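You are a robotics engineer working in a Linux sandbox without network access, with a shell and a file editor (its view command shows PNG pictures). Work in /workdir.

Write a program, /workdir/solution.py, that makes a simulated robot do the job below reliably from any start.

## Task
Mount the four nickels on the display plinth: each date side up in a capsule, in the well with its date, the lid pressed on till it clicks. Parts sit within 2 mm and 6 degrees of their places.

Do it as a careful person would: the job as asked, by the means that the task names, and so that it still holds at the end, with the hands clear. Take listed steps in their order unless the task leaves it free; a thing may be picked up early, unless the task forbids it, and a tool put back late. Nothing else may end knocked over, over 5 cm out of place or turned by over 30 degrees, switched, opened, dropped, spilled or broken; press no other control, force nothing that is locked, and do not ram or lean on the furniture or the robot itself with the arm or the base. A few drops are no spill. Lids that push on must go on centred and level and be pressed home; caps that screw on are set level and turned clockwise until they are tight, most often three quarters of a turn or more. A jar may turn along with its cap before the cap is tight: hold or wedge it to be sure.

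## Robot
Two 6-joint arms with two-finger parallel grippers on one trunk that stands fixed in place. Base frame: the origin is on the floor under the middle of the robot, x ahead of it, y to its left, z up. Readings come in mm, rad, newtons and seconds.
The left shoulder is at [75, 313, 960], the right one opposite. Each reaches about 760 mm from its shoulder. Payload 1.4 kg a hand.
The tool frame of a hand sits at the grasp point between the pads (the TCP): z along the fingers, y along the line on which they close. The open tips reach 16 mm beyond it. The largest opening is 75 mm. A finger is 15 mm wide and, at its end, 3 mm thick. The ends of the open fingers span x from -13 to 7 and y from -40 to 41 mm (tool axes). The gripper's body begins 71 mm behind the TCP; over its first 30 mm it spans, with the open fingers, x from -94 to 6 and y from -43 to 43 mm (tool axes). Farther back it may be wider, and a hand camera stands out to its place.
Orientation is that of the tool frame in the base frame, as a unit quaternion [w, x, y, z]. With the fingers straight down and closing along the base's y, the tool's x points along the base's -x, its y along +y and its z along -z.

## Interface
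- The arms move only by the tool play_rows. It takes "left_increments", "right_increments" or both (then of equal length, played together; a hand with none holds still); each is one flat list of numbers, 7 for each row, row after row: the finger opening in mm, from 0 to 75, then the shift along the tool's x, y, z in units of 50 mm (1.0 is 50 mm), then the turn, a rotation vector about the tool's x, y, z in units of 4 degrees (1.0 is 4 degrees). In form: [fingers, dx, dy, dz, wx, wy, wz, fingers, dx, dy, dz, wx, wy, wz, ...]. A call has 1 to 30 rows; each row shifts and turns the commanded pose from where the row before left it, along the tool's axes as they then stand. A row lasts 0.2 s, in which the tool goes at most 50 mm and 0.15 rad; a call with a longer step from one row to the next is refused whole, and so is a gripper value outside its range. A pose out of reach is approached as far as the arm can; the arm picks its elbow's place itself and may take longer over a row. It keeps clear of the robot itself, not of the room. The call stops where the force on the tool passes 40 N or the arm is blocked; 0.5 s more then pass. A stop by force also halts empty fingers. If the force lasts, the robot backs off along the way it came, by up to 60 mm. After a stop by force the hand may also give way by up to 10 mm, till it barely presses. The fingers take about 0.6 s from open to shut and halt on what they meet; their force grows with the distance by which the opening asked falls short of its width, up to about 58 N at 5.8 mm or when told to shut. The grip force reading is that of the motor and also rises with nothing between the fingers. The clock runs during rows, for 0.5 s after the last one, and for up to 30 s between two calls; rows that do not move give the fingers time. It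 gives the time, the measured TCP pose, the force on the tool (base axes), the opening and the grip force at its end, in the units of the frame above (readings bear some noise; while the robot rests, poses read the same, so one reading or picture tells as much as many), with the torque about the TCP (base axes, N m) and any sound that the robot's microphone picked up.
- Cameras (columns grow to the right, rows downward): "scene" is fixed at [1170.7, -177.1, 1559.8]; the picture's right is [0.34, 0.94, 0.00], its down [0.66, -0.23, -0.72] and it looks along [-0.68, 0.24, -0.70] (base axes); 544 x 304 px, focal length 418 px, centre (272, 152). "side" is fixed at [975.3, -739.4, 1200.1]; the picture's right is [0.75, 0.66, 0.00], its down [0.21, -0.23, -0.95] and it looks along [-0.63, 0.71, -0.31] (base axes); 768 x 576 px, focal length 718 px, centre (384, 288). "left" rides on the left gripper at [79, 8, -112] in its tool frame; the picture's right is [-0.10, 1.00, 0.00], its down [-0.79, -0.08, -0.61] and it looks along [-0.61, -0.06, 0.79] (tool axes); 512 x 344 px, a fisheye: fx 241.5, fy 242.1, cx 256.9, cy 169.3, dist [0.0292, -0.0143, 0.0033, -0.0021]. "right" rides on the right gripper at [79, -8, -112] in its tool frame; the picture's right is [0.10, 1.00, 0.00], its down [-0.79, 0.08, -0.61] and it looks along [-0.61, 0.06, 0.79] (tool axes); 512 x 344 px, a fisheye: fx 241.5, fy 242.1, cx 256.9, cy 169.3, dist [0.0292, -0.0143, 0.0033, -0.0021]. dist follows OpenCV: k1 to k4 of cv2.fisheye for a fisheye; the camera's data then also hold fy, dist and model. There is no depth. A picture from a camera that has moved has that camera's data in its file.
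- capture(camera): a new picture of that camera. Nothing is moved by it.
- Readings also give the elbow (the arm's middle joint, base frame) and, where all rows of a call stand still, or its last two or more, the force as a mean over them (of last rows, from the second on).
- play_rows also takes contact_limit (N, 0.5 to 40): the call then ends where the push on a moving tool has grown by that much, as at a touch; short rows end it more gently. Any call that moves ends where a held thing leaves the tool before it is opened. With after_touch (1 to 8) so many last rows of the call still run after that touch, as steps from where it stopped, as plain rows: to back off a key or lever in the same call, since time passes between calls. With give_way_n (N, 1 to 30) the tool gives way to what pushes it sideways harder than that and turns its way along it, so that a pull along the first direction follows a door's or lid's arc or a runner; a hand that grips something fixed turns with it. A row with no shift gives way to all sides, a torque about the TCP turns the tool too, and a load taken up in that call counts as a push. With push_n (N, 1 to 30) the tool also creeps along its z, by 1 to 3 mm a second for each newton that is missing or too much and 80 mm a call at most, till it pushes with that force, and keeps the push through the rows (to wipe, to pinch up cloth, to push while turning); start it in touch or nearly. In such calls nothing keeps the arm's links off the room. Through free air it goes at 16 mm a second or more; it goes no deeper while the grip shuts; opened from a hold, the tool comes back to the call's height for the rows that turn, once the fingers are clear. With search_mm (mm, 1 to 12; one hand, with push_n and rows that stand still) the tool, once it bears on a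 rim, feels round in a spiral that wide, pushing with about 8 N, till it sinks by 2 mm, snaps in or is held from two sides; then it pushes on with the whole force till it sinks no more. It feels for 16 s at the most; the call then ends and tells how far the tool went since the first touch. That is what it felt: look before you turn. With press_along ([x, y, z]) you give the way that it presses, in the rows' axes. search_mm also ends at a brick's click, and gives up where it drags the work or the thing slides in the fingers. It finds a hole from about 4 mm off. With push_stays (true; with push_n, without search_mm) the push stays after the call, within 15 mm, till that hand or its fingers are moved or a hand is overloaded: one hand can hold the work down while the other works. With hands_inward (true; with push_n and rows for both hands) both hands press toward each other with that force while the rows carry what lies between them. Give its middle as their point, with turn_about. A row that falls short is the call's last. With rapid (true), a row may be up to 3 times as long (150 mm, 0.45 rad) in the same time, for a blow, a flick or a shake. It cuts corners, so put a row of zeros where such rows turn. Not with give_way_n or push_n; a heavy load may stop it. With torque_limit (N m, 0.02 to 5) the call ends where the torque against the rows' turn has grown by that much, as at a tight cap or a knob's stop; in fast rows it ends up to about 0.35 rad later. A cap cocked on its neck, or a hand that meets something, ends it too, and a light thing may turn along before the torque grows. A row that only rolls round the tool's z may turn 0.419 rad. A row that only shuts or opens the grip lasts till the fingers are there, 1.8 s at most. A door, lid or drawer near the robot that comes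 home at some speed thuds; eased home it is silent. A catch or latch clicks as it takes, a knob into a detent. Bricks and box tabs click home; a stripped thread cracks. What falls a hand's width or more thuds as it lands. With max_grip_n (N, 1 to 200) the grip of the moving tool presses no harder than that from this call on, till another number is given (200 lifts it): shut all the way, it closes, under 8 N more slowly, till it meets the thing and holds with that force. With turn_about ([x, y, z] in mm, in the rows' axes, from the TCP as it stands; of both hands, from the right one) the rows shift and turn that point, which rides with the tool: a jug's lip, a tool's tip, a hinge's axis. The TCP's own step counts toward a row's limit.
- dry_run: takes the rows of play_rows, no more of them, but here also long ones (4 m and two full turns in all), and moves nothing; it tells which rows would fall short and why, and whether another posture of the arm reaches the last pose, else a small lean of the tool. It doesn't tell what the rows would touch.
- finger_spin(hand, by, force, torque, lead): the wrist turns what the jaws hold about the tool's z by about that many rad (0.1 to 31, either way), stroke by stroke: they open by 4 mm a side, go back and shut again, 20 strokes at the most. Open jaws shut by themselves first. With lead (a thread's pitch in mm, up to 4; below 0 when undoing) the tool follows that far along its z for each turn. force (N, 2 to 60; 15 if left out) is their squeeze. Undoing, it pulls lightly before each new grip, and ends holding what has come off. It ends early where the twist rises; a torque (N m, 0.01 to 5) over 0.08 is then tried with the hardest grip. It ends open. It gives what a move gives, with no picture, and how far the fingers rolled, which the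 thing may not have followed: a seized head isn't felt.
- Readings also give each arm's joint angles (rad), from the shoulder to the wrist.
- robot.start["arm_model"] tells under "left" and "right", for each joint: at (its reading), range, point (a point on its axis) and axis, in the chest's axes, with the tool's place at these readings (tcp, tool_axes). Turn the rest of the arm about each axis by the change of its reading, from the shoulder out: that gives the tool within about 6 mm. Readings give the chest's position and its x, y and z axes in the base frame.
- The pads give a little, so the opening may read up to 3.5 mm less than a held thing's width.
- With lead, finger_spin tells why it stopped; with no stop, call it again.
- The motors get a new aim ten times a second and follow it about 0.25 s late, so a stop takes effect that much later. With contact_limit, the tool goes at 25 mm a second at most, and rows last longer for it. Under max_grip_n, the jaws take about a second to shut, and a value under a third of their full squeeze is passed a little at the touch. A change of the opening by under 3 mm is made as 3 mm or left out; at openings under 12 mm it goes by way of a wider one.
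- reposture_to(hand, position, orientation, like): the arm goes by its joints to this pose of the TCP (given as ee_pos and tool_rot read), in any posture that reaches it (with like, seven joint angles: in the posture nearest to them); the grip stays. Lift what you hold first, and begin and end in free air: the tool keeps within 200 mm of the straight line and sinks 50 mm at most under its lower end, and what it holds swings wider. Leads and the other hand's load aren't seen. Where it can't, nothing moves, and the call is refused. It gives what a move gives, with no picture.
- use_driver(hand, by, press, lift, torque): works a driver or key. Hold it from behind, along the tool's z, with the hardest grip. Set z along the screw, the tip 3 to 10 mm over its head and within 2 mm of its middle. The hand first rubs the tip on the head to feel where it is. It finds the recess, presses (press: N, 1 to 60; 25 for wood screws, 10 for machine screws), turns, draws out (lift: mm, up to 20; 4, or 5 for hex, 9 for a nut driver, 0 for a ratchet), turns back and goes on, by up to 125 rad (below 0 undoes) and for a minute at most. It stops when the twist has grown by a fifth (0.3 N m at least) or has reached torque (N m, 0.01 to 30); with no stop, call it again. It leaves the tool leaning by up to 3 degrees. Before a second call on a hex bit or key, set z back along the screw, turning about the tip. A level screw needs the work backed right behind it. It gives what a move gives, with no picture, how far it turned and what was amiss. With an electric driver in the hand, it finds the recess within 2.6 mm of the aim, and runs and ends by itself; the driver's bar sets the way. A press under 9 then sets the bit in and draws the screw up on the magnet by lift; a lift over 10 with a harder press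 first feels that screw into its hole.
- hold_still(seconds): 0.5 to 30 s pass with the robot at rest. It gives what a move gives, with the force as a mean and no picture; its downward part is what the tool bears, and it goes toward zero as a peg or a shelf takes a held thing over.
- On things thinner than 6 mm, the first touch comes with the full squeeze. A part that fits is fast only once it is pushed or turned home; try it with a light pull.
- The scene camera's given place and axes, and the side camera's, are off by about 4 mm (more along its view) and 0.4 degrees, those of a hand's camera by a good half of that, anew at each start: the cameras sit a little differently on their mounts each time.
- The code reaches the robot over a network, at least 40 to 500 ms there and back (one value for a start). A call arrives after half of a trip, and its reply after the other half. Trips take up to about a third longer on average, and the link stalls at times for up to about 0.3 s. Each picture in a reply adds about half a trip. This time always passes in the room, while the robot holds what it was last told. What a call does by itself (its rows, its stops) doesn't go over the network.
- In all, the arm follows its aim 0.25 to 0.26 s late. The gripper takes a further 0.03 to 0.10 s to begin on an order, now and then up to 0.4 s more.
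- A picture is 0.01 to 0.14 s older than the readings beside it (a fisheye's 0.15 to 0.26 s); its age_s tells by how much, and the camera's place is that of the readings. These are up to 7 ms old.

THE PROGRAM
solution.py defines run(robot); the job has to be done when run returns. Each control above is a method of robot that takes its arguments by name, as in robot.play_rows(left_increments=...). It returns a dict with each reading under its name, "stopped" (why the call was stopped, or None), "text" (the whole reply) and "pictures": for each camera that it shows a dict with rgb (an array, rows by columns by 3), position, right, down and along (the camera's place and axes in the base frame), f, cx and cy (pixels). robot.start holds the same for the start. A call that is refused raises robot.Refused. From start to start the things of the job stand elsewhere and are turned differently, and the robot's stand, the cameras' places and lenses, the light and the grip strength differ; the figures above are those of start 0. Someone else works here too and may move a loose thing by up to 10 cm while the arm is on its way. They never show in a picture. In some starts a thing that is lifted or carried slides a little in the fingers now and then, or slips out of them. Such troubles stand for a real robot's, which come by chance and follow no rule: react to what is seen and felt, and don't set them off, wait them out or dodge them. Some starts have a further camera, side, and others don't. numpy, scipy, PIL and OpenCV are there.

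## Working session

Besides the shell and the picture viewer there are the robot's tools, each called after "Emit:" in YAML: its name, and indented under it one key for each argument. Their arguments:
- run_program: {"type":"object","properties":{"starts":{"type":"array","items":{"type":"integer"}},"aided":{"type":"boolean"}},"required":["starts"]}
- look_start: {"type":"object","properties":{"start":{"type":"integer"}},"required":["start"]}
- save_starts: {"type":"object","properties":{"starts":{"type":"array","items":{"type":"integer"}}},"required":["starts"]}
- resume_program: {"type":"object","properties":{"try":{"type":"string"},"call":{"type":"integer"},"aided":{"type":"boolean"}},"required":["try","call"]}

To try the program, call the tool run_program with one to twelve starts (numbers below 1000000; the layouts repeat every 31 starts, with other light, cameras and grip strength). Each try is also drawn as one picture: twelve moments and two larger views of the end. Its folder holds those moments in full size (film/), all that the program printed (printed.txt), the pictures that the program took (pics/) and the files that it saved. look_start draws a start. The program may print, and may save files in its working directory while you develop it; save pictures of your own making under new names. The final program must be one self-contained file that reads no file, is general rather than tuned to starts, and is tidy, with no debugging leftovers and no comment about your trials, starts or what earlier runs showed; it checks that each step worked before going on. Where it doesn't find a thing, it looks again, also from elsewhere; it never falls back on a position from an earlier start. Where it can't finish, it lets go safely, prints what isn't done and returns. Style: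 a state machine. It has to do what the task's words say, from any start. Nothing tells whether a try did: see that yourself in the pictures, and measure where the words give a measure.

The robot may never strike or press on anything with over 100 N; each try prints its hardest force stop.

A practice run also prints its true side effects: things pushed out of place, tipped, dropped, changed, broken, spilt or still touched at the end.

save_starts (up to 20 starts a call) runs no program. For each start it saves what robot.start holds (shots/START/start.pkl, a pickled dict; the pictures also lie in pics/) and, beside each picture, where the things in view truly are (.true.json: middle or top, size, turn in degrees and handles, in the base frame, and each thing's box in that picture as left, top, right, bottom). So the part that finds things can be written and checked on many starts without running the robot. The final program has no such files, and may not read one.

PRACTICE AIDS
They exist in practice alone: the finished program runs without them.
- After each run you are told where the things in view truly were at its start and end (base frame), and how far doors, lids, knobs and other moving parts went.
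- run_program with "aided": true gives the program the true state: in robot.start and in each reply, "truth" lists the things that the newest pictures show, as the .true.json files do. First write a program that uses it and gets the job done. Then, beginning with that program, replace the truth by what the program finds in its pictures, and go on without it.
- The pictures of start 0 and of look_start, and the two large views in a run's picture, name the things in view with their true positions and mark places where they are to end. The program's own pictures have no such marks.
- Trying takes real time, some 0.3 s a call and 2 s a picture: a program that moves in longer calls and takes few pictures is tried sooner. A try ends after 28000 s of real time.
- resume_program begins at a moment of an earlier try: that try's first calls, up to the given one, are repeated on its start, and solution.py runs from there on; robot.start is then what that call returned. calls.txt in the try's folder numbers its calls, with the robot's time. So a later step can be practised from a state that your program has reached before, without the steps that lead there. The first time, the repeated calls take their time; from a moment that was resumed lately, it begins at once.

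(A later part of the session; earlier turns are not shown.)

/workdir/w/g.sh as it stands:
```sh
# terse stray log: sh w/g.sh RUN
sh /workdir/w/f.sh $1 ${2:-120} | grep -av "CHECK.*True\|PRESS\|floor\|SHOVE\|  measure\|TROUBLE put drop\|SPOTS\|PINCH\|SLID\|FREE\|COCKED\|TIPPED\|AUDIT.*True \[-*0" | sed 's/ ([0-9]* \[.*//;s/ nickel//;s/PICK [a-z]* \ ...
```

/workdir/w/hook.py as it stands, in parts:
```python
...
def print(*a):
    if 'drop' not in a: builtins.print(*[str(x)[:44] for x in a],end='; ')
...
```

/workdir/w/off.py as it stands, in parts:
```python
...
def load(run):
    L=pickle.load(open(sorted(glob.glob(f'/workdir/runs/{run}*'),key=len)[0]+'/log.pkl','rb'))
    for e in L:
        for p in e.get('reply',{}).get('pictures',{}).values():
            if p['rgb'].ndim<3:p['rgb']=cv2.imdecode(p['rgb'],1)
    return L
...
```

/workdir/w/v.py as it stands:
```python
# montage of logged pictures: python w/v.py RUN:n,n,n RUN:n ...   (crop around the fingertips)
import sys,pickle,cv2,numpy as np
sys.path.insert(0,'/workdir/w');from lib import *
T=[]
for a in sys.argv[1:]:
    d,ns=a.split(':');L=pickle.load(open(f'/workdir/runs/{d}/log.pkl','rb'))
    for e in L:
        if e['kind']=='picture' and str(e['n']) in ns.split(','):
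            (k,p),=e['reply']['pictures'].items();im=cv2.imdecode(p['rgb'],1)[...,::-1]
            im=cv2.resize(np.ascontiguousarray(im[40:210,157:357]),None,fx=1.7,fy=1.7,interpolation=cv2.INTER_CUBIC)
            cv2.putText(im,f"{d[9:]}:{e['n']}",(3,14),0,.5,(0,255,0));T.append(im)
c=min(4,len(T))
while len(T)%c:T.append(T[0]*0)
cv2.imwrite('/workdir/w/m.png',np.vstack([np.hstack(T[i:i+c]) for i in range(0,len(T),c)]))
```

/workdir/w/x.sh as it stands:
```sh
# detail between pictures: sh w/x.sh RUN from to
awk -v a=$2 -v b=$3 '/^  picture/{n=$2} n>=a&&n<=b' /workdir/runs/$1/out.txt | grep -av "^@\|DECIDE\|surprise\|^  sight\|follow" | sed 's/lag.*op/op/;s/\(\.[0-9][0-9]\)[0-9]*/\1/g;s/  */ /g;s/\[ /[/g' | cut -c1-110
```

```bash
cd /workdir; sh w/x.sh 060_start25 105 113 | cut -c1-150; cat src/f_world.py
```

```text
 picture 105
 locate lid 150 0.76 [0.33 -0.34 0.31] [0.07 0.65 -0.02] [0.01 0. -0.03 0. ]
 scan 0.67 1 [454.04 -113.84 -3.44]
 measure 1.0 1.0 0.97 0.0 0 [453.75 -113.45 -4.73]
 scan 0.76 1 [454.04 -112.34 -3.44]
 measure 1.0 1.0 0.97 0.0 0 [453.74 -113.42 -4.55]
 scan 0.75 0.85 [454.04 -112.34 -3.44]
 measure 1.0 1.0 0.97 9.3 0 [453.85 -113.33 -3.3 ]
 measure 1.0 1.0 0.97 0.0 0 [453.76 -113.45 -4.93]
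SIZE coin right [453.76 -113.45 0. ] 0.0 True 34.46 34.46 -26.0 2.0 truth old nickel [464.0, -113.0, 761.0] ti
 play r 805.1 tip [451.86 -113.37 771.12] op 31.8 0.0 
MISS [-1.9 0.08 0.12]
 picture 106
MISS [-1.9 0.08 0.12]
 measure 0.79 0.79 0.6 0.0 0 [454.18 -115.36 -5.83]
 FACE 0.62 0.31 False
 play r 808.3 tip [455.74 -115.66 765.92] op 31.8 0.0 
MISS [1.56 -0.3 1.92]
 play r 811.5 tip [455.13 -115.37 765.14] op 31.8 0.1 
MISS [0.95 -0.01 1.14]
 picture 107
MISS [0.95 -0.01 1.14]
 measure 1.0 1.0 0.84 0.0 0 [454.39 -116.08 -6.57]
 FACE 0.62 0.31 False
 play r 813.3 tip [449.48 -119.08 754.21] op 31.8 0.1 
 play r 815.2 tip [449.4 -118.95 754.22] op 19.9 15.8 
HELD [-3.81 0. 0.13] 19.9 truth old nickel [464.0, -113.0, 761.0] tilt 0
 play r 817.4 tip [448.54 -118.87 773.89] opped in row 5 (right hand): the held thing left the tool; the comma
TROUBLE pick_stray stopped in row 5 (right hand): the held thing left the tool; the commanded pose is now the 
 play r 819.9 tip [447.49 -119.18 807.93] op 0.0 13.1 
 play r 821.6 tip [443.46 -120.05 821.49] op 0.0 13.2 
 play r 825.0 tip [443.76 -120.06 908.79] op 0.0 14.0 
 reposture r 825.8 tip [443.44 -119.95 908.65] op 0.0 13.2 
 play r 827.5 tip [443.15 -119.4 908.65] op 0.0 13.7 
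 play r 829.1 tip [443.16 -119.32 908.73] op 0.0 13.5 
 play r 833.1 tip [254.03 -450.47 963.29] op 0.0 13.3 
 picture 108
SPOTS 2.14 [455. -114. 25.] [479. -9. 18.] [413. -138. 12.] [365. -138. 15.]
 play r 837.6 tip [478.29 -345.56 894.56] op 0.0 13.8 
 play r 841.6 tip [455.08 -115.34 852.42] op 74.9 0.0 
 picture 109
 locate lid 162 0.81 [0.46 -0.05 -0.46] [0.03 -0.64 0.15] [0.05 0. 0.07 0. ]
 scan 0.64 1 [449. -111. 8.]
 measure 1.0 1.0 0.97 0.0 0 [449.4 -111.83 0.32]
 scan 0.77 1 [449. -111. 8.]
 measure 1.0 1.0 0.97 0.0 0 [449.4 -111.83 0.32]
 scan 0.76 0.85 [449. -111. 8.]
 measure 1.0 1.0 0.97 21.14 0 [449.46 -111.35 4.83]
 measure 1.0 1.0 0.97 0.0 0 [449.37 -112.07 -2.72]
FOUND [449.37 -112.07 -2.72] truth old nickel [459.0, -110.0, 761.0] tilt 0
 play r 843.8 tip [452.73 -114.32 814.76] op 74.9 0.0 
 picture 110
 locate lid 152 0.79 [-0.1 0.29 1.07] [-0.56 0.47 -0.12] [-0.03 0. -0.06 0. ]
 scan 0.66 1 [447.12 -111.32 -2.72]
 measure 1.0 1.0 0.96 0.0 0 [447.03 -111.23 -4.96]
 scan 0.76 1 [447.12 -111.32 -2.72]
 measure 1.0 1.0 0.96 0.0 0 [447.03 -111.23 -4.96]
 scan 0.75 0.85 [447.12 -109.82 -2.72]
 measure 1.0 1.0 0.96 10.66 0 [447.12 -111.06 -2.58]
 measure 1.0 1.0 0.96 0.0 0 [447.03 -111.31 -5.49]
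SIZE coin right [447.03 -111.31 0. ] 0.0 True 29.54 29.54 -26.0 2.0 truth old nickel [459.0, -110.0, 761.0] ti
 play r 847.4 tip [445.32 -110.74 770.92] op 31.8 0.1 
MISS [-1.71 0.57 -0.08]
 picture 111
MISS [-1.71 0.57 -0.08]
 measure 0.9 0.9 0.72 0.0 0 [447.77 -112.6 -6.2 ]
 FACE 0.62 0.31 False
 play r 850.7 tip [446.68 -111.92 764.31] op 31.8 0.0 
MISS [-1.09 0.67 0.31]
 play r 854.1 tip [450.13 -112.99 764.64] op 31.8 0.0 
MISS [2.36 -0.39 0.64]
 play r 857.3 tip [448.4 -113.41 765.13] op 31.8 0.0 
MISS [0.64 -0.81 1.13]
 picture 112
MISS [0.64 -0.81 1.13]
 measure 0.96 0.96 0.78 0.0 0 [448.06 -113.86 -7.52]
 FACE 0.62 0.31 False
 play r 859.1 tip [443. -117.21 754.08] op 31.8 0.0 
 play r 860.7 tip [442.19 -116.43 753.63] op 19.9 15.6 
HELD [-3.63 0. 0.63] 19.9 truth old nickel [459.0, -110.0, 761.0] tilt 0
 play r 862.5 tip [441.24 -117.01 771.06] opped in row 5 (right hand): the held thing left the tool; the comma
TROUBLE pick_stray stopped in row 5 (right hand): the held thing left the tool; the commanded pose is now the 
 play r 865.1 tip [439.85 -116.48 808.91] op 0.0 14.1 
 play r 866.7 tip [436.65 -116.43 822.75] op 0.0 14.3 
 play r 870.1 tip [435.35 -116.61 908.84] op 0.0 14.0 
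 reposture r 871.0 tip [435.34 -116.54 908.85] op 0.0 14.0 
 play r 872.7 tip [435.31 -116.17 908.94] op 0.0 14.5 
 play r 874.3 tip [435.19 -116.55 907.89] op 0.0 14.4 
 play r 878.3 tip [252.73 -449.18 961.98] op 0.0 14.8 
 picture 113


# ------------------------------------------------------------------ keeping track of boards and parts

ASPECTS = np.array([0.85, 0.7, 0.55, 0.42])     # of the ellipse as which a leaning part shows
NARROWEST = 6.5                                 # half its width; any narrower, it cannot be told from a line


def find_boards(view, camera, boards, others):
    """Searches a picture for boards one after another; gives the score and the pose of each."""
    unmasked, found = view.hidden.copy(), {}
    for board in others:
        view.hide(transform(inverse(camera) @ board.pose, board.hull()), 1)
    for board in boards:
        yaws = np.radians(np.arange(0, 360, 4))
        if not board.labels and len(board.parts) == len(SQUARE):
            yaws = yaws[:45]
        found[board] = search(view, camera, board.edges(from_afar=True), (520, 0, TABLE_HEIGHT), 450, yaws, 3.5)
        view.hide(transform(inverse(camera) @ found[board][1], board.hull()), 1)
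    view.hidden = unmasked
    return found


def follow(view, board, pose, span, turn):
    """The pose of a board that a fixed camera sees within span and turn degrees of pose; None if it does not show."""
    yaws = flat(pose)[2] + np.radians(np.arange(-turn, turn + 1, 2))
    pose = search(view, view.pose, board.edges(from_afar=True), pose[:3, 3], span, yaws, 3.0)[1]
    fit = Fit([(view, board.edges(), inverse(view.pose) @ pose)], [5, 5, 1e-3, 1e-5, 1e-5, 0.05], (4, 3, 2, 2))
    say("  follow", board.name, fit.count, fit.share)  # DEV
    return level(*flat(pose @ fit.motion)) if fit.count > 70 and fit.share > 0.6 else None


def new_spots(before, then, view, now, way):
    """Small spots in a fixed camera's picture that an earlier one lacks, the strongest and nearest to a way first.

    then and now hold the hulls of the known things in both pictures; what has moved between them is left aside.
    """
    view = View(view.lens)
    for thing in {*then, *now}:
        hulls = [things[thing] for things in (then, now) if thing in things]
        if len(hulls) == 1 or np.abs(hulls[0] - hulls[1]).max() > 8:
            for hull in hulls:
                view.hide(transform(inverse(view.pose), hull), 3)
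    ground = np.stack(np.meshgrid(np.arange(320, 800, 3.0), np.arange(-600, 600, 3.0), TABLE_HEIGHT + 6, indexing="ij"), -1)[:, :, 0]
    pixels = view.project(transform(inverse(view.pose), ground))
    change = np.log((view.sample(pixels) + 25) / (before.sample(pixels) + 25))
    change -= ndimage.median_filter(change[::3, ::3], (9, 9, 1)).repeat(3, 0).repeat(3, 1)[:len(change), :change.shape[1]]
    strength = cv2.GaussianBlur(np.linalg.norm(cv2.GaussianBlur(change, (0, 0), 1), axis=2) * view.shows(pixels), (0, 0), 2.5)
    peaks = (strength == ndimage.maximum_filter(strength, 13)) & (strength > 3 * np.median(strength[view.shows(pixels)]))
    distance = np.linalg.norm(ground[peaks][:, None, :2] - way[:, :2], axis=2).min(1)
    merit = strength[peaks] / (1 + (distance / 150) ** 2)
    say("SPOTS", np.median(strength[view.shows(pixels)]) * 100, *np.c_[ground[peaks][:, :2], strength[peaks] * 100][np.argsort(-merit)[:4]].round())  # DEV
    return ground[peaks][np.argsort(-merit)[:4]]


def fit_board(arm, board, view, guesses, rough):
    """The best fit of a board to a hand's picture from some guesses, and its pose in the camera's frame."""
    spread, reaches = ([8, 8, 8, 0.03, 0.03, 0.05], (9, 7, 5, 3, 2, 2)) if rough else ([2, 2, 2, 0.01, 0.01, 0.01], (5, 3, 2, 2))
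    fits = [(Fit([(view, board.edges(), guess)], spread, reaches, transform(inverse(arm.mount @ guess), arm.tip)), guess)
            for guess in guesses]
    fit, guess = max(fits, key=lambda found: found[0].count * found[0].share)
    return fit, guess @ fit.motion


def locate(arm, board, view, span=0, turn=15):
    """Fits the board in a hand's picture, and corrects the arm's bias and the board's pose to agree with it.

    With a span, the board is first searched for that far from its last pose and turned by up to turn degrees.
    """
    def guess(camera):
        yaws = flat(board.pose)[2] + np.radians(np.arange(-turn, turn + 1, 3))
        return inverse(camera) @ search(view, camera, board.edges(from_afar=True), board.pose[:3, 3], span, yaws, 3.0)[1]

    expected = inverse(arm.camera()) @ board.pose
    if span:
        fit, seen = fit_board(arm, board, view, [guess(arm.camera()), expected], True)
        if fit.share < 0.8 and not arm.sure and turn < 45:
            wrists = np.radians([*itertools.product(range(-9, 13, 3), (-4, 0, 4))])
            fit, seen = fit_board(arm, board, view, [guess(arm.camera(wrist)) for wrist in wrists], True)
        if board.labels:
            fit, seen = fit_board(arm, board, view, [seen @ frame(k * (ROW[1] - ROW[0])) for k in range(-2, 3)], True)
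    else:
        fit, seen = fit_board(arm, board, view, [expected], False)
    trace("locate", arm, board, fit)  # DEV
    tip = inverse(arm.mount @ seen) @ frame(arm.tip)
    surprise = difference(board.pose @ tip, arm.pose())
    moved = (length(surprise[:2]) > 30 or abs(surprise[5]) > 0.17) if arm.sure else length(surprise[:2]) > 55
    say("  surprise", surprise[:3], np.degrees(surprise[3:]), moved) if span else 0  # DEV
    if fit.count < (70 if moved else 30) or fit.share < (0.7 if moved or span and fit.count < 60 else 0.5):
        return False
    looseness = 20 if moved else 0.3 if arm.stance.tilt > 0 else 1
    weights = np.r_[np.array([1, 1, 1, 2, 2, 2.5]) * (0.015 if span else 0.005), np.array([5, 5, 0.01]) * looseness]
    for _ in range(4):
        pose, jacobian = arm.chain.forward(arm.now(), arm.tip)
        lever = np.cross(UP, pose[:3, 3] - board.pose[:3, 3])
        slope = np.c_[jacobian, -np.eye(6)[:, :2], -np.r_[lever, UP]]
        change = weights * (np.linalg.pinv(slope * weights) @ difference(board.pose @ tip, pose))
        arm.bias = arm.bias + change[:6]
        board.pose = level(*flat(board.pose) + change[6:])
    arm.sure = True
    return True


def note_dates(arm, board, view):
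    """Keeps a flattened picture, free of shading, of each label that shows wholly and sharper than before."""
    grid = np.stack(np.meshgrid(np.arange(-20.5, 20.6, 0.25), np.arange(7.5, -7.6, -0.25), 0), -1)[:, :, 0]
    for k, label in enumerate(board.labels):
        pixels = view.project(transform(inverse(arm.camera()) @ board.pose, grid + label))
        scale = np.linalg.svd([(pixels[0, -1] - pixels[0, 0]) / 41, (pixels[-1, 0] - pixels[0, 0]) / 15])[1][1]
        if scale > board.dates[k][0] and view.shows(pixels).all():
            shade = view.sample(pixels).mean(2)
            shade /= cv2.GaussianBlur(cv2.dilate(shade, np.ones((15, 15))), (0, 0), 8)
            board.dates[k] = (scale, shade - cv2.GaussianBlur(shade, (0, 0), 6))


def pair_dates(plinth, coin_board):
    """For each well the number of the coin label that looks like its own, and the lead over the next best pairing."""
    if any(patch is None for _, patch in plinth.dates + coin_board.dates):
        return None, 0
    likeness = np.array([[cv2.matchTemplate(coin, well[6:-6, 8:-8], cv2.TM_CCOEFF_NORMED).max()
                          for _, coin in coin_board.dates] for _, well in plinth.dates])
    wells = range(len(ROW))
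    ranked = sorted((likeness[wells, order].sum(), order) for order in itertools.permutations(wells))
    say("DATES", ranked[-1][1], ranked[-1][0] - ranked[-2][0], likeness[wells, ranked[-1][1]], np.array([s for s, _ in plinth.dates + coin_board.dates]))  # DEV
    return ranked[-1][1], ranked[-1][0] - ranked[-2][0]


def note_face(arm, coin, view):
    """Learns a coin's date side on its pedestal; tells of a stray coin, by its relief at any turn, which side is up."""
    grid = np.stack(np.meshgrid(*[np.arange(-12, 12.1, 0.25)] * 2, COIN.height), -1)[:, :, 0]
    relief = np.log(view.sample(view.project(transform(inverse(arm.camera()) @ coin.board.pose, grid + coin.place))).mean(2) + 10)
    inside = (np.linalg.norm(grid[..., :2], axis=2) < 8.6).astype(np.float32)
    for _ in range(2):
        relief -= cv2.GaussianBlur(relief * inside, (0, 0), 6) / (cv2.GaussianBlur(inside, (0, 0), 6) + 1e-6)
    spokes = np.arange(1, 8.2, 0.5)[:, None] * np.exp(2j * np.pi * np.arange(90) / 90)
    polar = ndimage.map_coordinates(relief, np.array([spokes.imag, spokes.real]) * 4 + 48, order=1)
    polar = (polar - polar.mean(1, keepdims=True)) * np.sqrt(np.abs(spokes))
    face = fft.rfft(polar / (length(polar) + 1e-6))
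    if coin.board.name == "coin":
        coin.faces.append(face)
    elif coin.board.name == "table" and coin.faces:
        coin.likeness = max(coin.likeness, *(fft.irfft((face * known.conj()).sum(0)).max() for known in coin.faces))
        coin.flipped = coin.likeness < min(0.4, coin.other_likeness + 0.14 - 0.04 * coin.turns)
        say("  FACE", coin.likeness, coin.other_likeness, coin.flipped)  # DEV


def mottling(view, to_camera):
    """How uneven a coin's face is, against the step in colour at its rim. Print, a corner or a gleam is far more so."""
    points = np.array([circle(COIN.height * UP, radius, ANY, 0)[:, :3] for radius in (2, 4, 6, 8, 12.8)])
    pixels = view.project(transform(to_camera, points))
    colour, shown = np.log(view.sample(pixels) + 10), view.shows(pixels)
    face, plane = colour[:-1][shown[:-1]], points[:-1][shown[:-1]]
    if len(face) < 60 or not shown[-1].any():
        return 1.0
    step = np.median((colour[-1] - colour[-2])[shown[-1]] ** 2 @ LIGHT)
    return np.sqrt(np.mean((face - plane @ np.linalg.lstsq(plane, face)[0]) ** 2) / (step + 1e-9))


def measure(arm, part, view):
    """How well a part shows about where it is taken to be (0: not at all), and a copy of it that lies as it shows.

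    A stray one may lean or lie upside down, and its size gives its height.
    """
    kind, stray, leans = part.kind, part.board.name == "table", part.lean.any()
    top, give = kind.height * UP, 0.4 if leans else 0.1
    spread = [3, 3, 8, give, give, 1e-5] if stray else [3, 3, 1e-3, 1e-5, 1e-5, 1e-5]
    to_camera = inverse(arm.camera()) @ part.board.pose
    ways = [(0, part.lean), (0, -part.lean)] if leans else [(side, part.lean) for side in range(len(kind.sides) if stray else 1)]
    fits = []
    for side, lean in ways:
        pose = frame(part.place + top, lean) @ frame(-top)
        fit = Fit([(view, kind.sides[side] if stray else kind.edges, to_camera @ pose)], spread, (5, 3, 2, 2), top)
        fits.append((fit, side, pose @ fit.motion))
    fit, side, pose = max(fits, key=lambda found: found[0].share - 0.15 * found[1])
    trace("sight", arm, part, fit)  # DEV
    shown = copy.copy(part)
    shown.place, shown.lean = transform(pose, top) - top, turn_of(pose) * (1, 1, 0) * leans
    shown.flipped = part.flipped if kind is COIN else bool(side)
    share = fit.share - (mottling(view, to_camera @ pose) if stray and kind is COIN else 0)
    say("  measure", fit.share, fit.agreeing.mean(), share, np.degrees(length(shown.lean)), side, shown.place) if stray else 0  # DEV
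    there = fit.agreeing.mean() > 0.4 and share > 0.55 and -9 < shown.place[2] < 32 and pose[2, 2] * kind.radius > NARROWEST
    return share * there, shown


def sight(arm, part, view):
    """Refines how a part lies; tells whether it is there."""
    share, shown = measure(arm, part, view)
    if share:
        part.lie_as(shown)
        if part.kind is COIN and not part.lean.any() and length(part.position() - arm.camera()[:3, 3]) < 180:
            note_face(arm, part, view)
    return share > 0


def scan(arm, part, view, span, plausible=bool):
    """Searches for a part within span of its place, and takes it to lie as it shows best; tells whether it does."""
    kind, found = part.kind, []
    rounds = [(kind.looks, [1], [0])]
    if part.board.name == "table":
        rounds += [(kind.sides[-1:], [1], [0]),
                   (kind.sides[:1], ASPECTS[ASPECTS * kind.radius > NARROWEST], np.radians(np.arange(0, 180, 15)))]
    for looks, aspects, yaws in rounds:
        tried = []
        for _ in range(4):
            score, pose, aspect = max(((*search(view, arm.camera(), squashed(look, aspect), part.position(), span, yaws, 1.5, tried), aspect)
                                       for look in looks for aspect in aspects), key=lambda option: option[0])
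            tried.append(pose[:3, 3])
            guess = copy.copy(part)
            guess.place, guess.lean = transform(inverse(part.board.pose), pose[:3, 3]), np.arccos(aspect) * pose[:3, 0]
            say("  scan", score, aspect, guess.place)  # DEV
            share, shown = measure(arm, guess, view) if score > 0.15 else (0, None)
            if share and plausible(shown):
                found.append((share - 0.08 * (aspect < 1), shown))
                break
    if found:
        part.lie_as(max(found, key=lambda option: option[0])[1])
        sight(arm, part, view)
    return bool(found)


def looks_empty(arm, capsule, view):
    """The floor of a capsule is plain, which a coin is only where its glare dazzles the camera."""
    floor = np.vstack([circle((0, 0, 4), radius, ANY, 0, count=int(8 * radius))[:, :3] for radius in np.arange(1, 7.6, 0.5)])
    pixels = view.project(transform(inverse(arm.camera()) @ capsule.board.pose, floor + capsule.place))
    shade = view.sample(pixels[None])[0, view.shows(pixels)].mean(1)
    say("  floor", len(shade) / len(floor), shade.std() / shade.mean() if len(shade) else 0, shade.mean() if len(shade) else 0)  # DEV
    return len(shade) > len(floor) / 2 and shade.std() < 0.065 * shade.mean() and shade.mean() < 230


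def sight_held(arm, view):
    """Refines where the held part sits between the fingers; tells whether it is there."""
    to_camera = inverse(arm.mount) @ frame(arm.held_at, arm.stance.level)
    fit = Fit([(view, arm.held.kind.edges, to_camera)], [3, 0.5, 1e-3, 1e-5, 1e-5, 1e-5], (5, 3, 2, 2))
    trace("held", arm, arm.held, fit)  # DEV
    if fit.count < 12 or fit.share < 0.55:
        return False
    arm.held_at = arm.held_at + arm.stance.level @ fit.state[:3]
    return True
```

```bash
cd /workdir; sh w/x.sh 060_start24 63 66 | grep -av "measure\|  scan\| scan" | cut -c1-170; python w/v.py 060_start24:49,50,51,64,65,67; tail -12 runs/060_start24/printed.txt | cut -c1-600
```

```text
 picture 63
 locate plinth 450 0.99 [-0.04 0.07 0.32] [-0.08 0.03 0. ] [0.31 0.03 -0.19 0.05]
 locate coin 86 0.77 [-0.03 -0.69 1.72] [0.75 0.23 -0.06] [0.05 0.01 -0.07 0. ]
 locate capsule 288 1.0 [2.12 -1.03 -6.12] [0.07 0.9 1.33] [0.02 0. 0.05 -0.19]
 play l 395.9 tip [355.32 248.4 847.78] op 75.0 0.1 
 picture 64
 locate coin 221 0.94 [-0.02 0.07 0.05] [-0.04 -0.01 -0. ] [0.07 0.02 -0.02 0. ]
 locate capsule 272 0.97 [0.04 -1.68 -1.68] [0.02 0.44 0.86] [0.04 0. -0.05 -0.13]
FOUND [422.82 275.17 7.71] truth shiny nickel [404.0, 190.0, 780.0] tilt 0
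 play l 399.1 tip [423.03 273.74 812.63] op 75.0 0.0 
 picture 65
 locate coin 105 0.81 [-0.1 0.41 0.54] [-0.27 0.12 -0.05] [0.07 0.02 -0.03 0. ]
 locate capsule 293 1.0 [0.39 -1.23 -3.07] [-1.33 -0.26 0.92] [0. 0. 0.06 -0.13]
SIZE coin left [437.02 265.93 8. ] 17.7 False -5.23 -5.0 0.0 -0.5 truth shiny nickel [404.0, 190.0, 780.0] til
 play l 403.6 tip [436.59 264.38 778.63] op 30.1 16.2 
MISS [-0.43 -1.55 0.63]
 picture 66
MISS [-0.43 -1.55 0.63]
 play l 405.6 tip [437.95 265.76 777.4 ] op 30.1 16.2 
 play l 410.5 tip [395.07 245.18 767.25] op 30.1 16.2 
RUB [-34.64 -20. 0. ] [-41.95 -20.75 -2.75]
 play l 412.7 tip [393.54 245.2 798.68] op 30.1 16.2 
 play l 414.1 tip [393.64 245.51 798.69] op 33.2 0.1 
 play l 415.8 tip [412.34 251.23 811.49] op 75.0 0.0 
put stopped in row 14 (left hand): the held thin; size_up the coin is not seen from near; fetch the coin is not gripped; fetch the coin is not gripped; fetch the coin is not gripped; fetch the coin is not gripped; fetch the coin is not gripped; fetch the coin is not gripped; fetch the coin is not gripped; fetch the coin is not gripped; fetch the coin is not gripped; 
```

View /workdir/w/m.png

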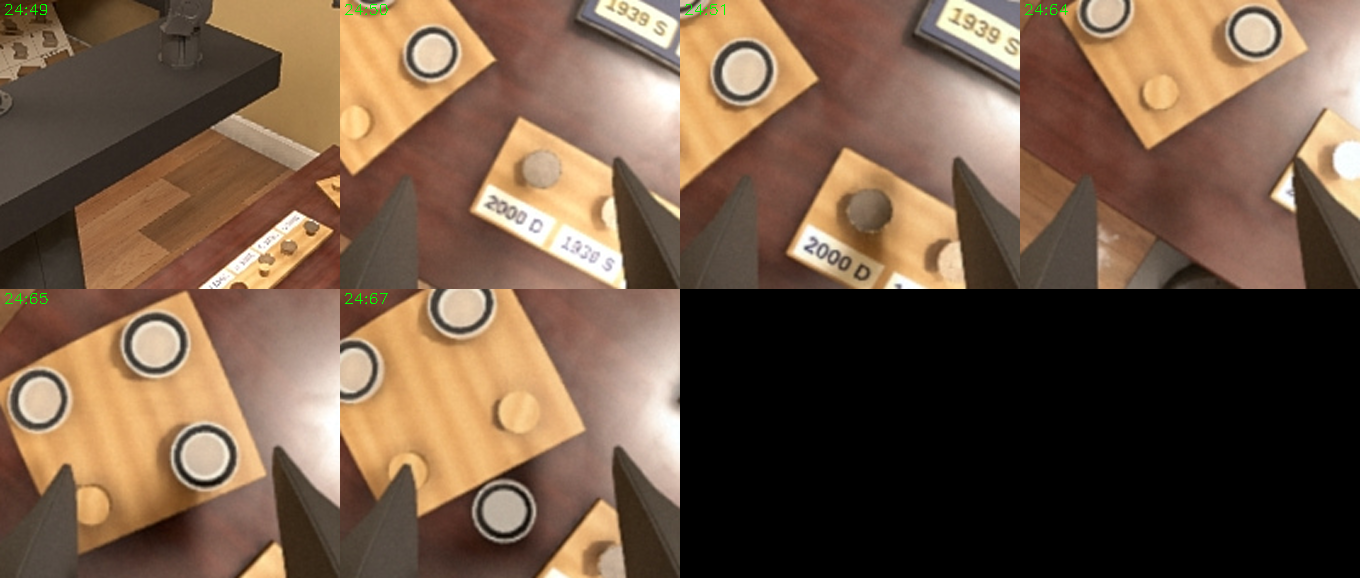

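```bash
cd /workdir; sh w/x.sh 060_start24 48 63 | grep -a "picture\|SPOTS\|FOUND\|TROUBLE\|INJECT" | tr '\n' ';' | cut -c1-900; python w/v.py 060_start24:55,56,57,58,59,60,61,62; python - <<'E'
import pickle
L=pickle.load(open('/workdir/runs/060_start24/log.pkl','rb'))
for e in L:
    if e.get('n') in (56,58,59):
        t=e['reply']['truth'];t=t['things'] if isinstance(t,dict) else t
        print(e['n'],e['tool'][:3,3].round(),[(x['name'],x['centre'],x.get('tilt')) for x in t if 'nickel' in x['name']])
E
```

```text
 picture 48;INJECT coin coin [10. -1.];TROUBLE put drop; picture 49;SPOTS 0.96 [404. 198. 16.] [458. 33. 12.] [518. 33. 7.] [422. 72. 6.]; picture 50;FOUND [419.07 202.5 8.32] truth shiny nickel [404.0, 190.0, 780.0] tilt 0; picture 51; picture 52; picture 53;TROUBLE size_up the coin is not seen from near; picture 54; picture 55;SPOTS 0.94 [404. 198. 16.] [458. 30. 12.] [371. 234. 5.] [404. 288. 6.]; picture 56; picture 57; picture 58; picture 59; picture 60; picture 61; picture 62; picture 63;
56 [403. 197. 864.] [('old nickel', [405.0, 140.0, 780.0], 0), ('dark war nickel', [407.0, 40.0, 780.0], 0), ('shiny nickel', [404.0, 190.0, 780.0], 0), ('modern nickel', [393.0, 110.0, 769.0], 0)]
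58 [371. 234. 866.] [('old nickel', [405.0, 140.0, 780.0], 0), ('dark war nickel', [407.0, 40.0, 780.0], 0), ('shiny nickel', [404.0, 190.0, 780.0], 0), ('modern nickel', [393.0, 110.0, 769.0], 0)]
59 [402. 286. 867.] [('old nickel', [405.0, 140.0, 780.0], 0), ('dark war nickel', [407.0, 40.0, 780.0], 0), ('shiny nickel', [404.0, 190.0, 780.0], 0), ('modern nickel', [393.0, 110.0, 769.0], 0)]
```

View /workdir/w/m.png

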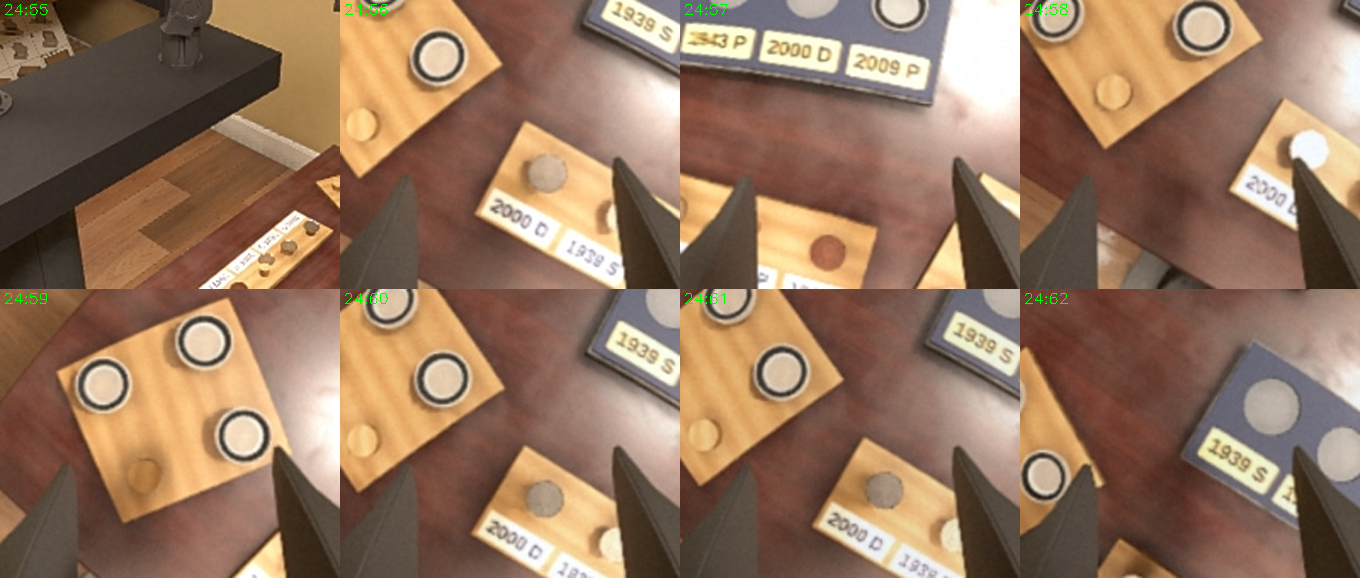

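```bash
cd /workdir; cat src/c_things.py; for s in 10 29 22; do echo "=== $s"; sh w/g.sh 060_start$s | cut -c1-3500 | tail -n 3; echo; done
```

```text
# ------------------------------------------------------------------ the things of the job
# A board's frame lies under its middle on the table, x along its length. A part's place is the middle of its underside.

RED, BLUE, YELLOW, BLUISH = (1, 0, 0), (0, 0, 1), (0.7, 0.7, -1.4), (-1, -0.3, 1.3)
LIGHT, DARK, ANY = (0.33, 0.34, 0.33), (-0.33, -0.34, -0.33), (0, 0, 0)
ROW = [np.array([x, 12.0, 0.0]) for x in (-75, -25, 25, 75)]      # wells, and the coins' pedestals
SQUARE = [np.array([x, y, 0.0]) for x in (-28, 28) for y in (-30, 30)]
PLINTH_TOP, WELL_RADIUS, WELL_DEPTH, BOARD_TOP = 18.0, 15.9, 2.1, 8.0


def rings(*circles):
    return np.vstack([circle((0, 0, z), radius, contrast, 2 + k) for k, (radius, z, contrast) in enumerate(circles)])


class Kind:
    """Sizes and outlines of a part.

    grip is the height of the fingertips over its underside, hollow how far it sinks over a narrow support; waits and
    ends are the heights of its underside on its board and in a well, released that of the fingertips as they let it
    go; snug is how far from its seat it may be seen when it is surely in. It is searched for by its looks and measured
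    by its edges; sides are its outlines right side up and, where they differ, upside down.
    """

    def __init__(self, name, radius, height, grip, hollow, waits, released, ends, snug, edges, looks, sides):
        self.name, self.radius, self.height, self.grip, self.hollow = name, radius, height, grip, hollow
        self.waits, self.released, self.ends, self.snug = waits, released, ends, snug
        self.edges, self.looks, self.sides = edges, looks, sides
        self.gape = 2 * radius + 11

    def __reduce__(self):  # DEV
        return self.name.upper()  # DEV

    def hull(self):
        return np.vstack([circle((0, 0, z), self.radius + 0.5, ANY, 0, count=16)[:, :3] for z in (0, self.height)])


GASKET, COIN_RIM = rings((10.95, 5, LIGHT), (14.2, 6, DARK)), rings((10.6, 2, ANY))
LID_RIM = rings((17.6, 2.5, BLUE), (14.4, 4, DARK))
BLURRED_CAPSULE = rings((9.3, 4.5, LIGHT), (16, 4.5, DARK))
CAPSULE = Kind("capsule", radius=15.5, height=6, grip=1.8, hollow=0, waits=17, released=19.3, ends=15.5, snug=1.3,
               edges=GASKET, looks=[rings((10.7, 5, LIGHT), (14.2, 6, DARK))], sides=[GASKET, rings((15.5, 6, LIGHT))])
COIN = Kind("coin", radius=10.6, height=2, grip=-1, hollow=0, waits=19, released=22.2, ends=18, snug=0.7,
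            edges=COIN_RIM, looks=[rings((10.6, 2, contrast)) for contrast in (LIGHT, DARK, YELLOW, BLUISH)], sides=[COIN_RIM])
LID = Kind("lid", radius=17.3, height=4, grip=-0.7, hollow=3, waits=19, released=20, ends=18.5, snug=1.7,
           edges=rings((17.6, 2.5, BLUE)), looks=[LID_RIM], sides=[LID_RIM, rings((17.4, 4, LIGHT), (15.9, 4, DARK))])


class Part:
    def __init__(self, kind, board, place):
        self.kind, self.board, self.place = kind, board, np.array(place, float)
        self.lean = np.zeros(3)                     # a rotation vector
        self.flipped, self.picks, self.turns = False, 0, 0
        self.faces = []                             # a coin's date side, as seen on its pedestal
        self.likeness, self.other_likeness = 0, 1   # to that, as it lies and before it was turned over

    def position(self):
        return transform(self.board.pose, self.place)

    def lay(self, board, place):
        self.board, self.place, self.lean = board, np.array(place, float), np.zeros(3)
        self.likeness = 0
        board.parts.append(self)

    def lie_as(self, other):
        self.place, self.lean, self.flipped = other.place, other.lean, other.flipped

    def edges(self, from_afar):
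        """Its outlines in the frame of its board."""
        return (BLURRED_CAPSULE if from_afar and self.kind is CAPSULE else self.kind.edges)[::2] + np.r_[self.place, np.zeros(8)]


class Board:
    def __init__(self, name):
        self.name, self.pose, self.parts, self.posts = name, None, [], []
        self.post_radius = 7.5 if name == "coin" else 10.5
        self.top = PLINTH_TOP if name == "plinth" else BOARD_TOP
        self.size = np.array({"plinth": (210, 80), "coin": (200, 62)}.get(name, (100, 110)))
        label = {"plinth": (0, -36, PLINTH_TOP), "coin": (0, -31.7, BOARD_TOP + 0.6)}.get(name)
        self.labels = [seat + label for seat in ROW] if label else []
        self.dates = [(0.0, None)] * len(self.labels)       # the sharpest picture of each label
        for kind, seats in ((COIN, ROW), (CAPSULE, SQUARE), (LID, SQUARE)):
            if kind.name == name:
                self.parts = [Part(kind, self, seat + kind.waits * UP) for seat in seats]
                self.posts = [part.place + kind.hollow * UP for part in self.parts]

    def hull(self):
        return [(x * self.size[0] / 2, y * self.size[1] / 2, z) for x in (-1, 1) for y in (-1, 1) for z in (0, 22)]

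    def gap(self, points):
        """How far points lie beside the board."""
        return np.linalg.norm(np.maximum(np.abs(transform(inverse(self.pose), points)[..., :2]) - self.size / 2, 0), axis=-1)

    def parts_at(self, seat):
        return [part for part in self.parts if length((part.place - seat)[:2]) < 25]

    def edges(self, from_afar=False):
        """What shows of the board, with the parts that it now carries."""
        if self.name == "plinth":
            edges = [rectangle(label, 44, 18, RED, 0) for label in self.labels]
            top = rectangle(PLINTH_TOP * UP, 206.3, 76.2, BLUISH, 3)[::2]
            edges.append(top[top[:, 1] > -37])
            for seat in ROW:
                there = [part for part in self.parts_at(seat) if part.kind is not COIN]
                if there:
                    edges.append(there[-1].edges(from_afar))
                else:
                    edges.append(circle(seat + PLINTH_TOP * UP, WELL_RADIUS, RED, 1, 1))
                    edges.append(circle(seat + (PLINTH_TOP - WELL_DEPTH) * UP, WELL_RADIUS, RED, 2, -1))
            return np.vstack(edges)
        edges = [rectangle(BOARD_TOP * UP, *self.size, YELLOW, 0)]
        if self.name == "coin":
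            labels = np.vstack([rectangle(label, 44.7, 18, BLUE, 1) for label in self.labels])
            edges = [labels[labels[:, 1] > -28], edges[0][edges[0][:, 1] > -7]]
        own = [part for part in self.parts if part.kind.name == self.name and not (from_afar and part.kind is COIN)]
        return np.vstack(edges + [part.edges(from_afar) for part in own])
=== 10
#37 INJECT coin plinth [52. 15.]; #39 FOUND [451.9 51.5 16.5] T old [456 52 779] t0; #40 SIZE coin left [452.0 52.1 18.] 0.0 True 50.0 50.0 -26.0 2.0 T old [456 52 779] t0; f0.5F; f0.7F; #42 H 20.1 T old [456 52 779] t0; #42 REGAINED ([456 52 779] 0); 
#42 INJECT coin coin [-20. 5.]; #51 FOUND [323.4 101.2 6.4] T old [331 102 769] t180; #52 SIZE coin left [324.4 105.2 8.] 0.0 True -1.9 7.3 15.0 -1.7 T old [331 102 769] t180; #55 DOWN [-2.0 0.3 0.3]; #55 DOWN [-0.2 -0.9 -0.5]; #55 H 20.1 T old [331 102 769] t180;      play l 458.0 tip [361.1 263.0 766.6] F [0 -0.9 1.3] op 6.5 0.1 stopped in row 9 (left hand): the held thing lef; #56 ! set_down stopped in row 9 (left hand): the held thing left the tool; the commanded pose is now the measu; #60 FOUND [358.2 263.2 -0.7] T old [363 259 761] t180; #61 SIZE coin left [357.7 264.5 0.] 0.0 True 34.9 34.9 -26.0 2.0 T old [363 259 761] t180; f0.1T; f0.2T; #63 H 20.1 T old [363 259 761] t180; #77 FOUND [397.8 -3.1 0.7] T old [401 -1 761] t0; #78 SIZE coin left [397.8 -2.8 0.] 0.0 True 23.4 23.4 -26.0 2.0 T old [401 -1 761] t0; f0.6F; f0.6F; #80 H 20.1 T old [401 -1 761] t0; #80 REGAINED ([401 -1 761] 0); 
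#80 INJECT coin plinth [19. 15.]; #82 FOUND [483.1 47.4 14] T old [487 47 778] t10; #83 SIZE coin left [483.8 48.2 18.] 0.0 True 50.0 50.0 -26.0 2.0 T old [487 47 778] t10; f0.6F; f0.6F; #85 H 1.0 T old [487 47 778] t10; #85 ! pick_stray the coin is not gripped; #88 FOUND [484.1 50.8 10.7] T old [488 50 776] t0; #89 SIZE coin left [484.9 51.6 18.] 29.5 False 50.0 50.0 15.0 0.2 T old [488 50 776] t0; #93 DOWN [-0.3 -0.1 2.6]; #93 DOWN [-1.2 0.7 -0.5]; #93 H 0.0 T old [488 50 776] t0; #93 ! fetch the coin is not gripped; #95 FOUND [483.3 50.7 13] T old [488 50 776] t0; #96 SIZE coin left [484.0 51.4 18.] 23.7 False 50.0 50.0 0.0 0.7 T old [488 50 776] t0; #102 ! fetch the hand does not settle; #106 SIZE coin left [485.6 52.5 18.] 34.3 False 50.0 50.0 15.0 0.2 T old [488 50 776] t0; #109 DOWN [0.8 -0.8 1.9]; #109 DOWN [-0.8 0.1 -0.8]; #109 H 0.0 T old [488 50 776] t0; #109 ! fetch the coin is not gripped; #111 FOUND [483.6 51.4 11.1] T old [488 50 776] t0; #112 SIZE coin left [484.8 52.4 18.] 31.7 False 50.0 50.0 15.0 0.2 T old [488 50 776] t0; #115 DOWN [0.2 -0.5 4.1]; #115 DOWN [-1.2 0.8 0.3]; #115 H 0.0 T old [488 50 776] t0; #115 ! fetch the coin is not gripped; #118 FOUND [482.9 51.4 11.1] T old [488 50 776] t0; #119 SIZE coin left [484.5 51.9 18.] 31.5 False 50.0 50.0 15.0 0.2 T old [488 50 776] t0; #122 DOWN [-1.1 -0.9 2.3]; #122 DOWN [-1.4 0.2 -0.9]; #122 H 0.0 T old [488 50 776] t0; #122 ! fetch the coin is not gripped; #124 FOUND [482.6 51.0 9.7] T old [488 49 776] t0; #125 SIZE coin left [483.6 51.7 18.] 30.2 False 50.0 50.0 15.0 0.2 T old [488 49 776] t0; #128 DOWN [0.5 -0.4 4.4]; #128 DOWN [-0.4 0.0 1.9]; #128 H 0.0 T old [488 49 776] t0; #128 ! fetch the coin is not gripped; 

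=== 29
#60 INJECT capsule capsule [-26. 24.]; #66 FOUND [419.5 198.9 14.9] T cap [417 197 780] t0; #69 REGAINED ([417 197 780] 0); 
#77 INJECT coin coin [-30. 12.]; #85 FOUND [420.2 36.3 10.6] T old [413 38 780] t0; #86 SIZE coin left [421.3 38.8 8.6] 0.0 False 1.6 3.9 0.0 0.2 T old [413 38 780] t0; #91 DOWN [-0.7 0.6 0.1]; #91 DOWN [-0.6 0.5 -0.9]; #91 H 20.1 T old [413 38 780] t0; #95 SIZE coin left [483.0 121.2 0.] 0.0 True 21.7 21.7 -26.0 2.0 T old [476 120 761] t0; f0.5F; f0.7F; #97 H 19.8 T old [476 120 761] t0; #97 REGAINED ([476 120 761] 0); 
#97 INJECT coin coin [-34. 18.]; #106 FOUND [431.0 52.8 6.6] T old [420 54 769] t0; #108 SIZE coin left [427.1 55.0 8.] 17.4 False -5.0 4.6 0.0 -2.0 T old [420 54 769] t0; #112 DOWN [-0.5 -0.8 1]; #112 DOWN [-1.1 0.2 -0.1]; #112 H 19.8 T old [420 54 769] t0; #118 ! size_up the coin is not seen from near; #121 FOUND [536.3 163.1 2.7] T old [535 153 761] t0; #122 SIZE coin left [542.4 155.9 0.] 0.0 True 3.2 19.7 0.0 -2.0 T old [535 153 761] t0; #127 DOWN [-0.9 -0.3 2.1]; #127 DOWN [-2.4 0.3 -0.7]; #127 H 20.1 T old [535 153 761] t0; #131 SIZE coin left [542.2 252.3 0.] 0.0 True 19.4 19.4 -26.0 2.0 T old [545 245 761] t0; f0.6F; f0.6F; #133 H 19.8 T old [545 245 761] t0; 

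=== 22
#31 INJECT coin plinth [23. -37.]; #34 FOUND [402.8 -4.1 -3.1] T dark war [400 -1 761] t180; #36 SIZE coin left [401.4 -3.8 0.] 0.0 True 3.5 6.9 0.0 2.0 T dark war [400 -1 761] t180; #40 DOWN [0.3 -1.1 0.9]; #40 DOWN [-1.1 0.2 -1.1]; #40 H 19.8 T dark war [400 -1 761] t180; #44 SIZE coin left [363.4 -125.0 0.] 0.0 True 25.2 25.2 -26.0 2.0 T dark war [361 -118 761] t180; f0.2T; f0.2T; #46 H 19.8 T dark war [361 -118 761] t180; #59 FOUND [351.4 -115.4 -0.3] T dark war [349 -110 761] t0; #60 SIZE coin left [350.4 -114.7 0.] 0.0 True 14.4 14.4 -26.0 2.0 T dark war [349 -110 761] t0; f0.7F; f0.7F; #62 H 19.8 T dark war [349 -110 761] t0; #62 REGAINED ([349 -110 761] 0); 
#62 INJECT coin coin [82. -3.]; #75 ! seek the coin is not found; #89 ! seek the coin is not found; 
#92 INJECT capsule plinth [-64. -39.]; #98 FOUND [397.6 164.3 7.7] T cap [452 184 780] t0; #101 ! size_up the capsule is not seen from near; #112 FOUND [401.2 170.9 -7.] T cap [452 184 780] t0; #115 ! size_up the capsule is not seen from near; #128 ! seek the capsule is not found; #133 FOUND [398.6 163.6 6.6] T cap [452 184 780] t0; #134 SIZE capsule left [396.7 165.5 8.] 34.8 False 5.9 5.9 0.0 -0.7 T cap [452 184 780] t0; #137 DOWN [-0.7 1.1 0.5]; #137 DOWN [0.8 0.3 -1.1]; #137 H 18.2 T cap [452 184 780] t0; #137 ! fetch the capsule is not gripped; 
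```

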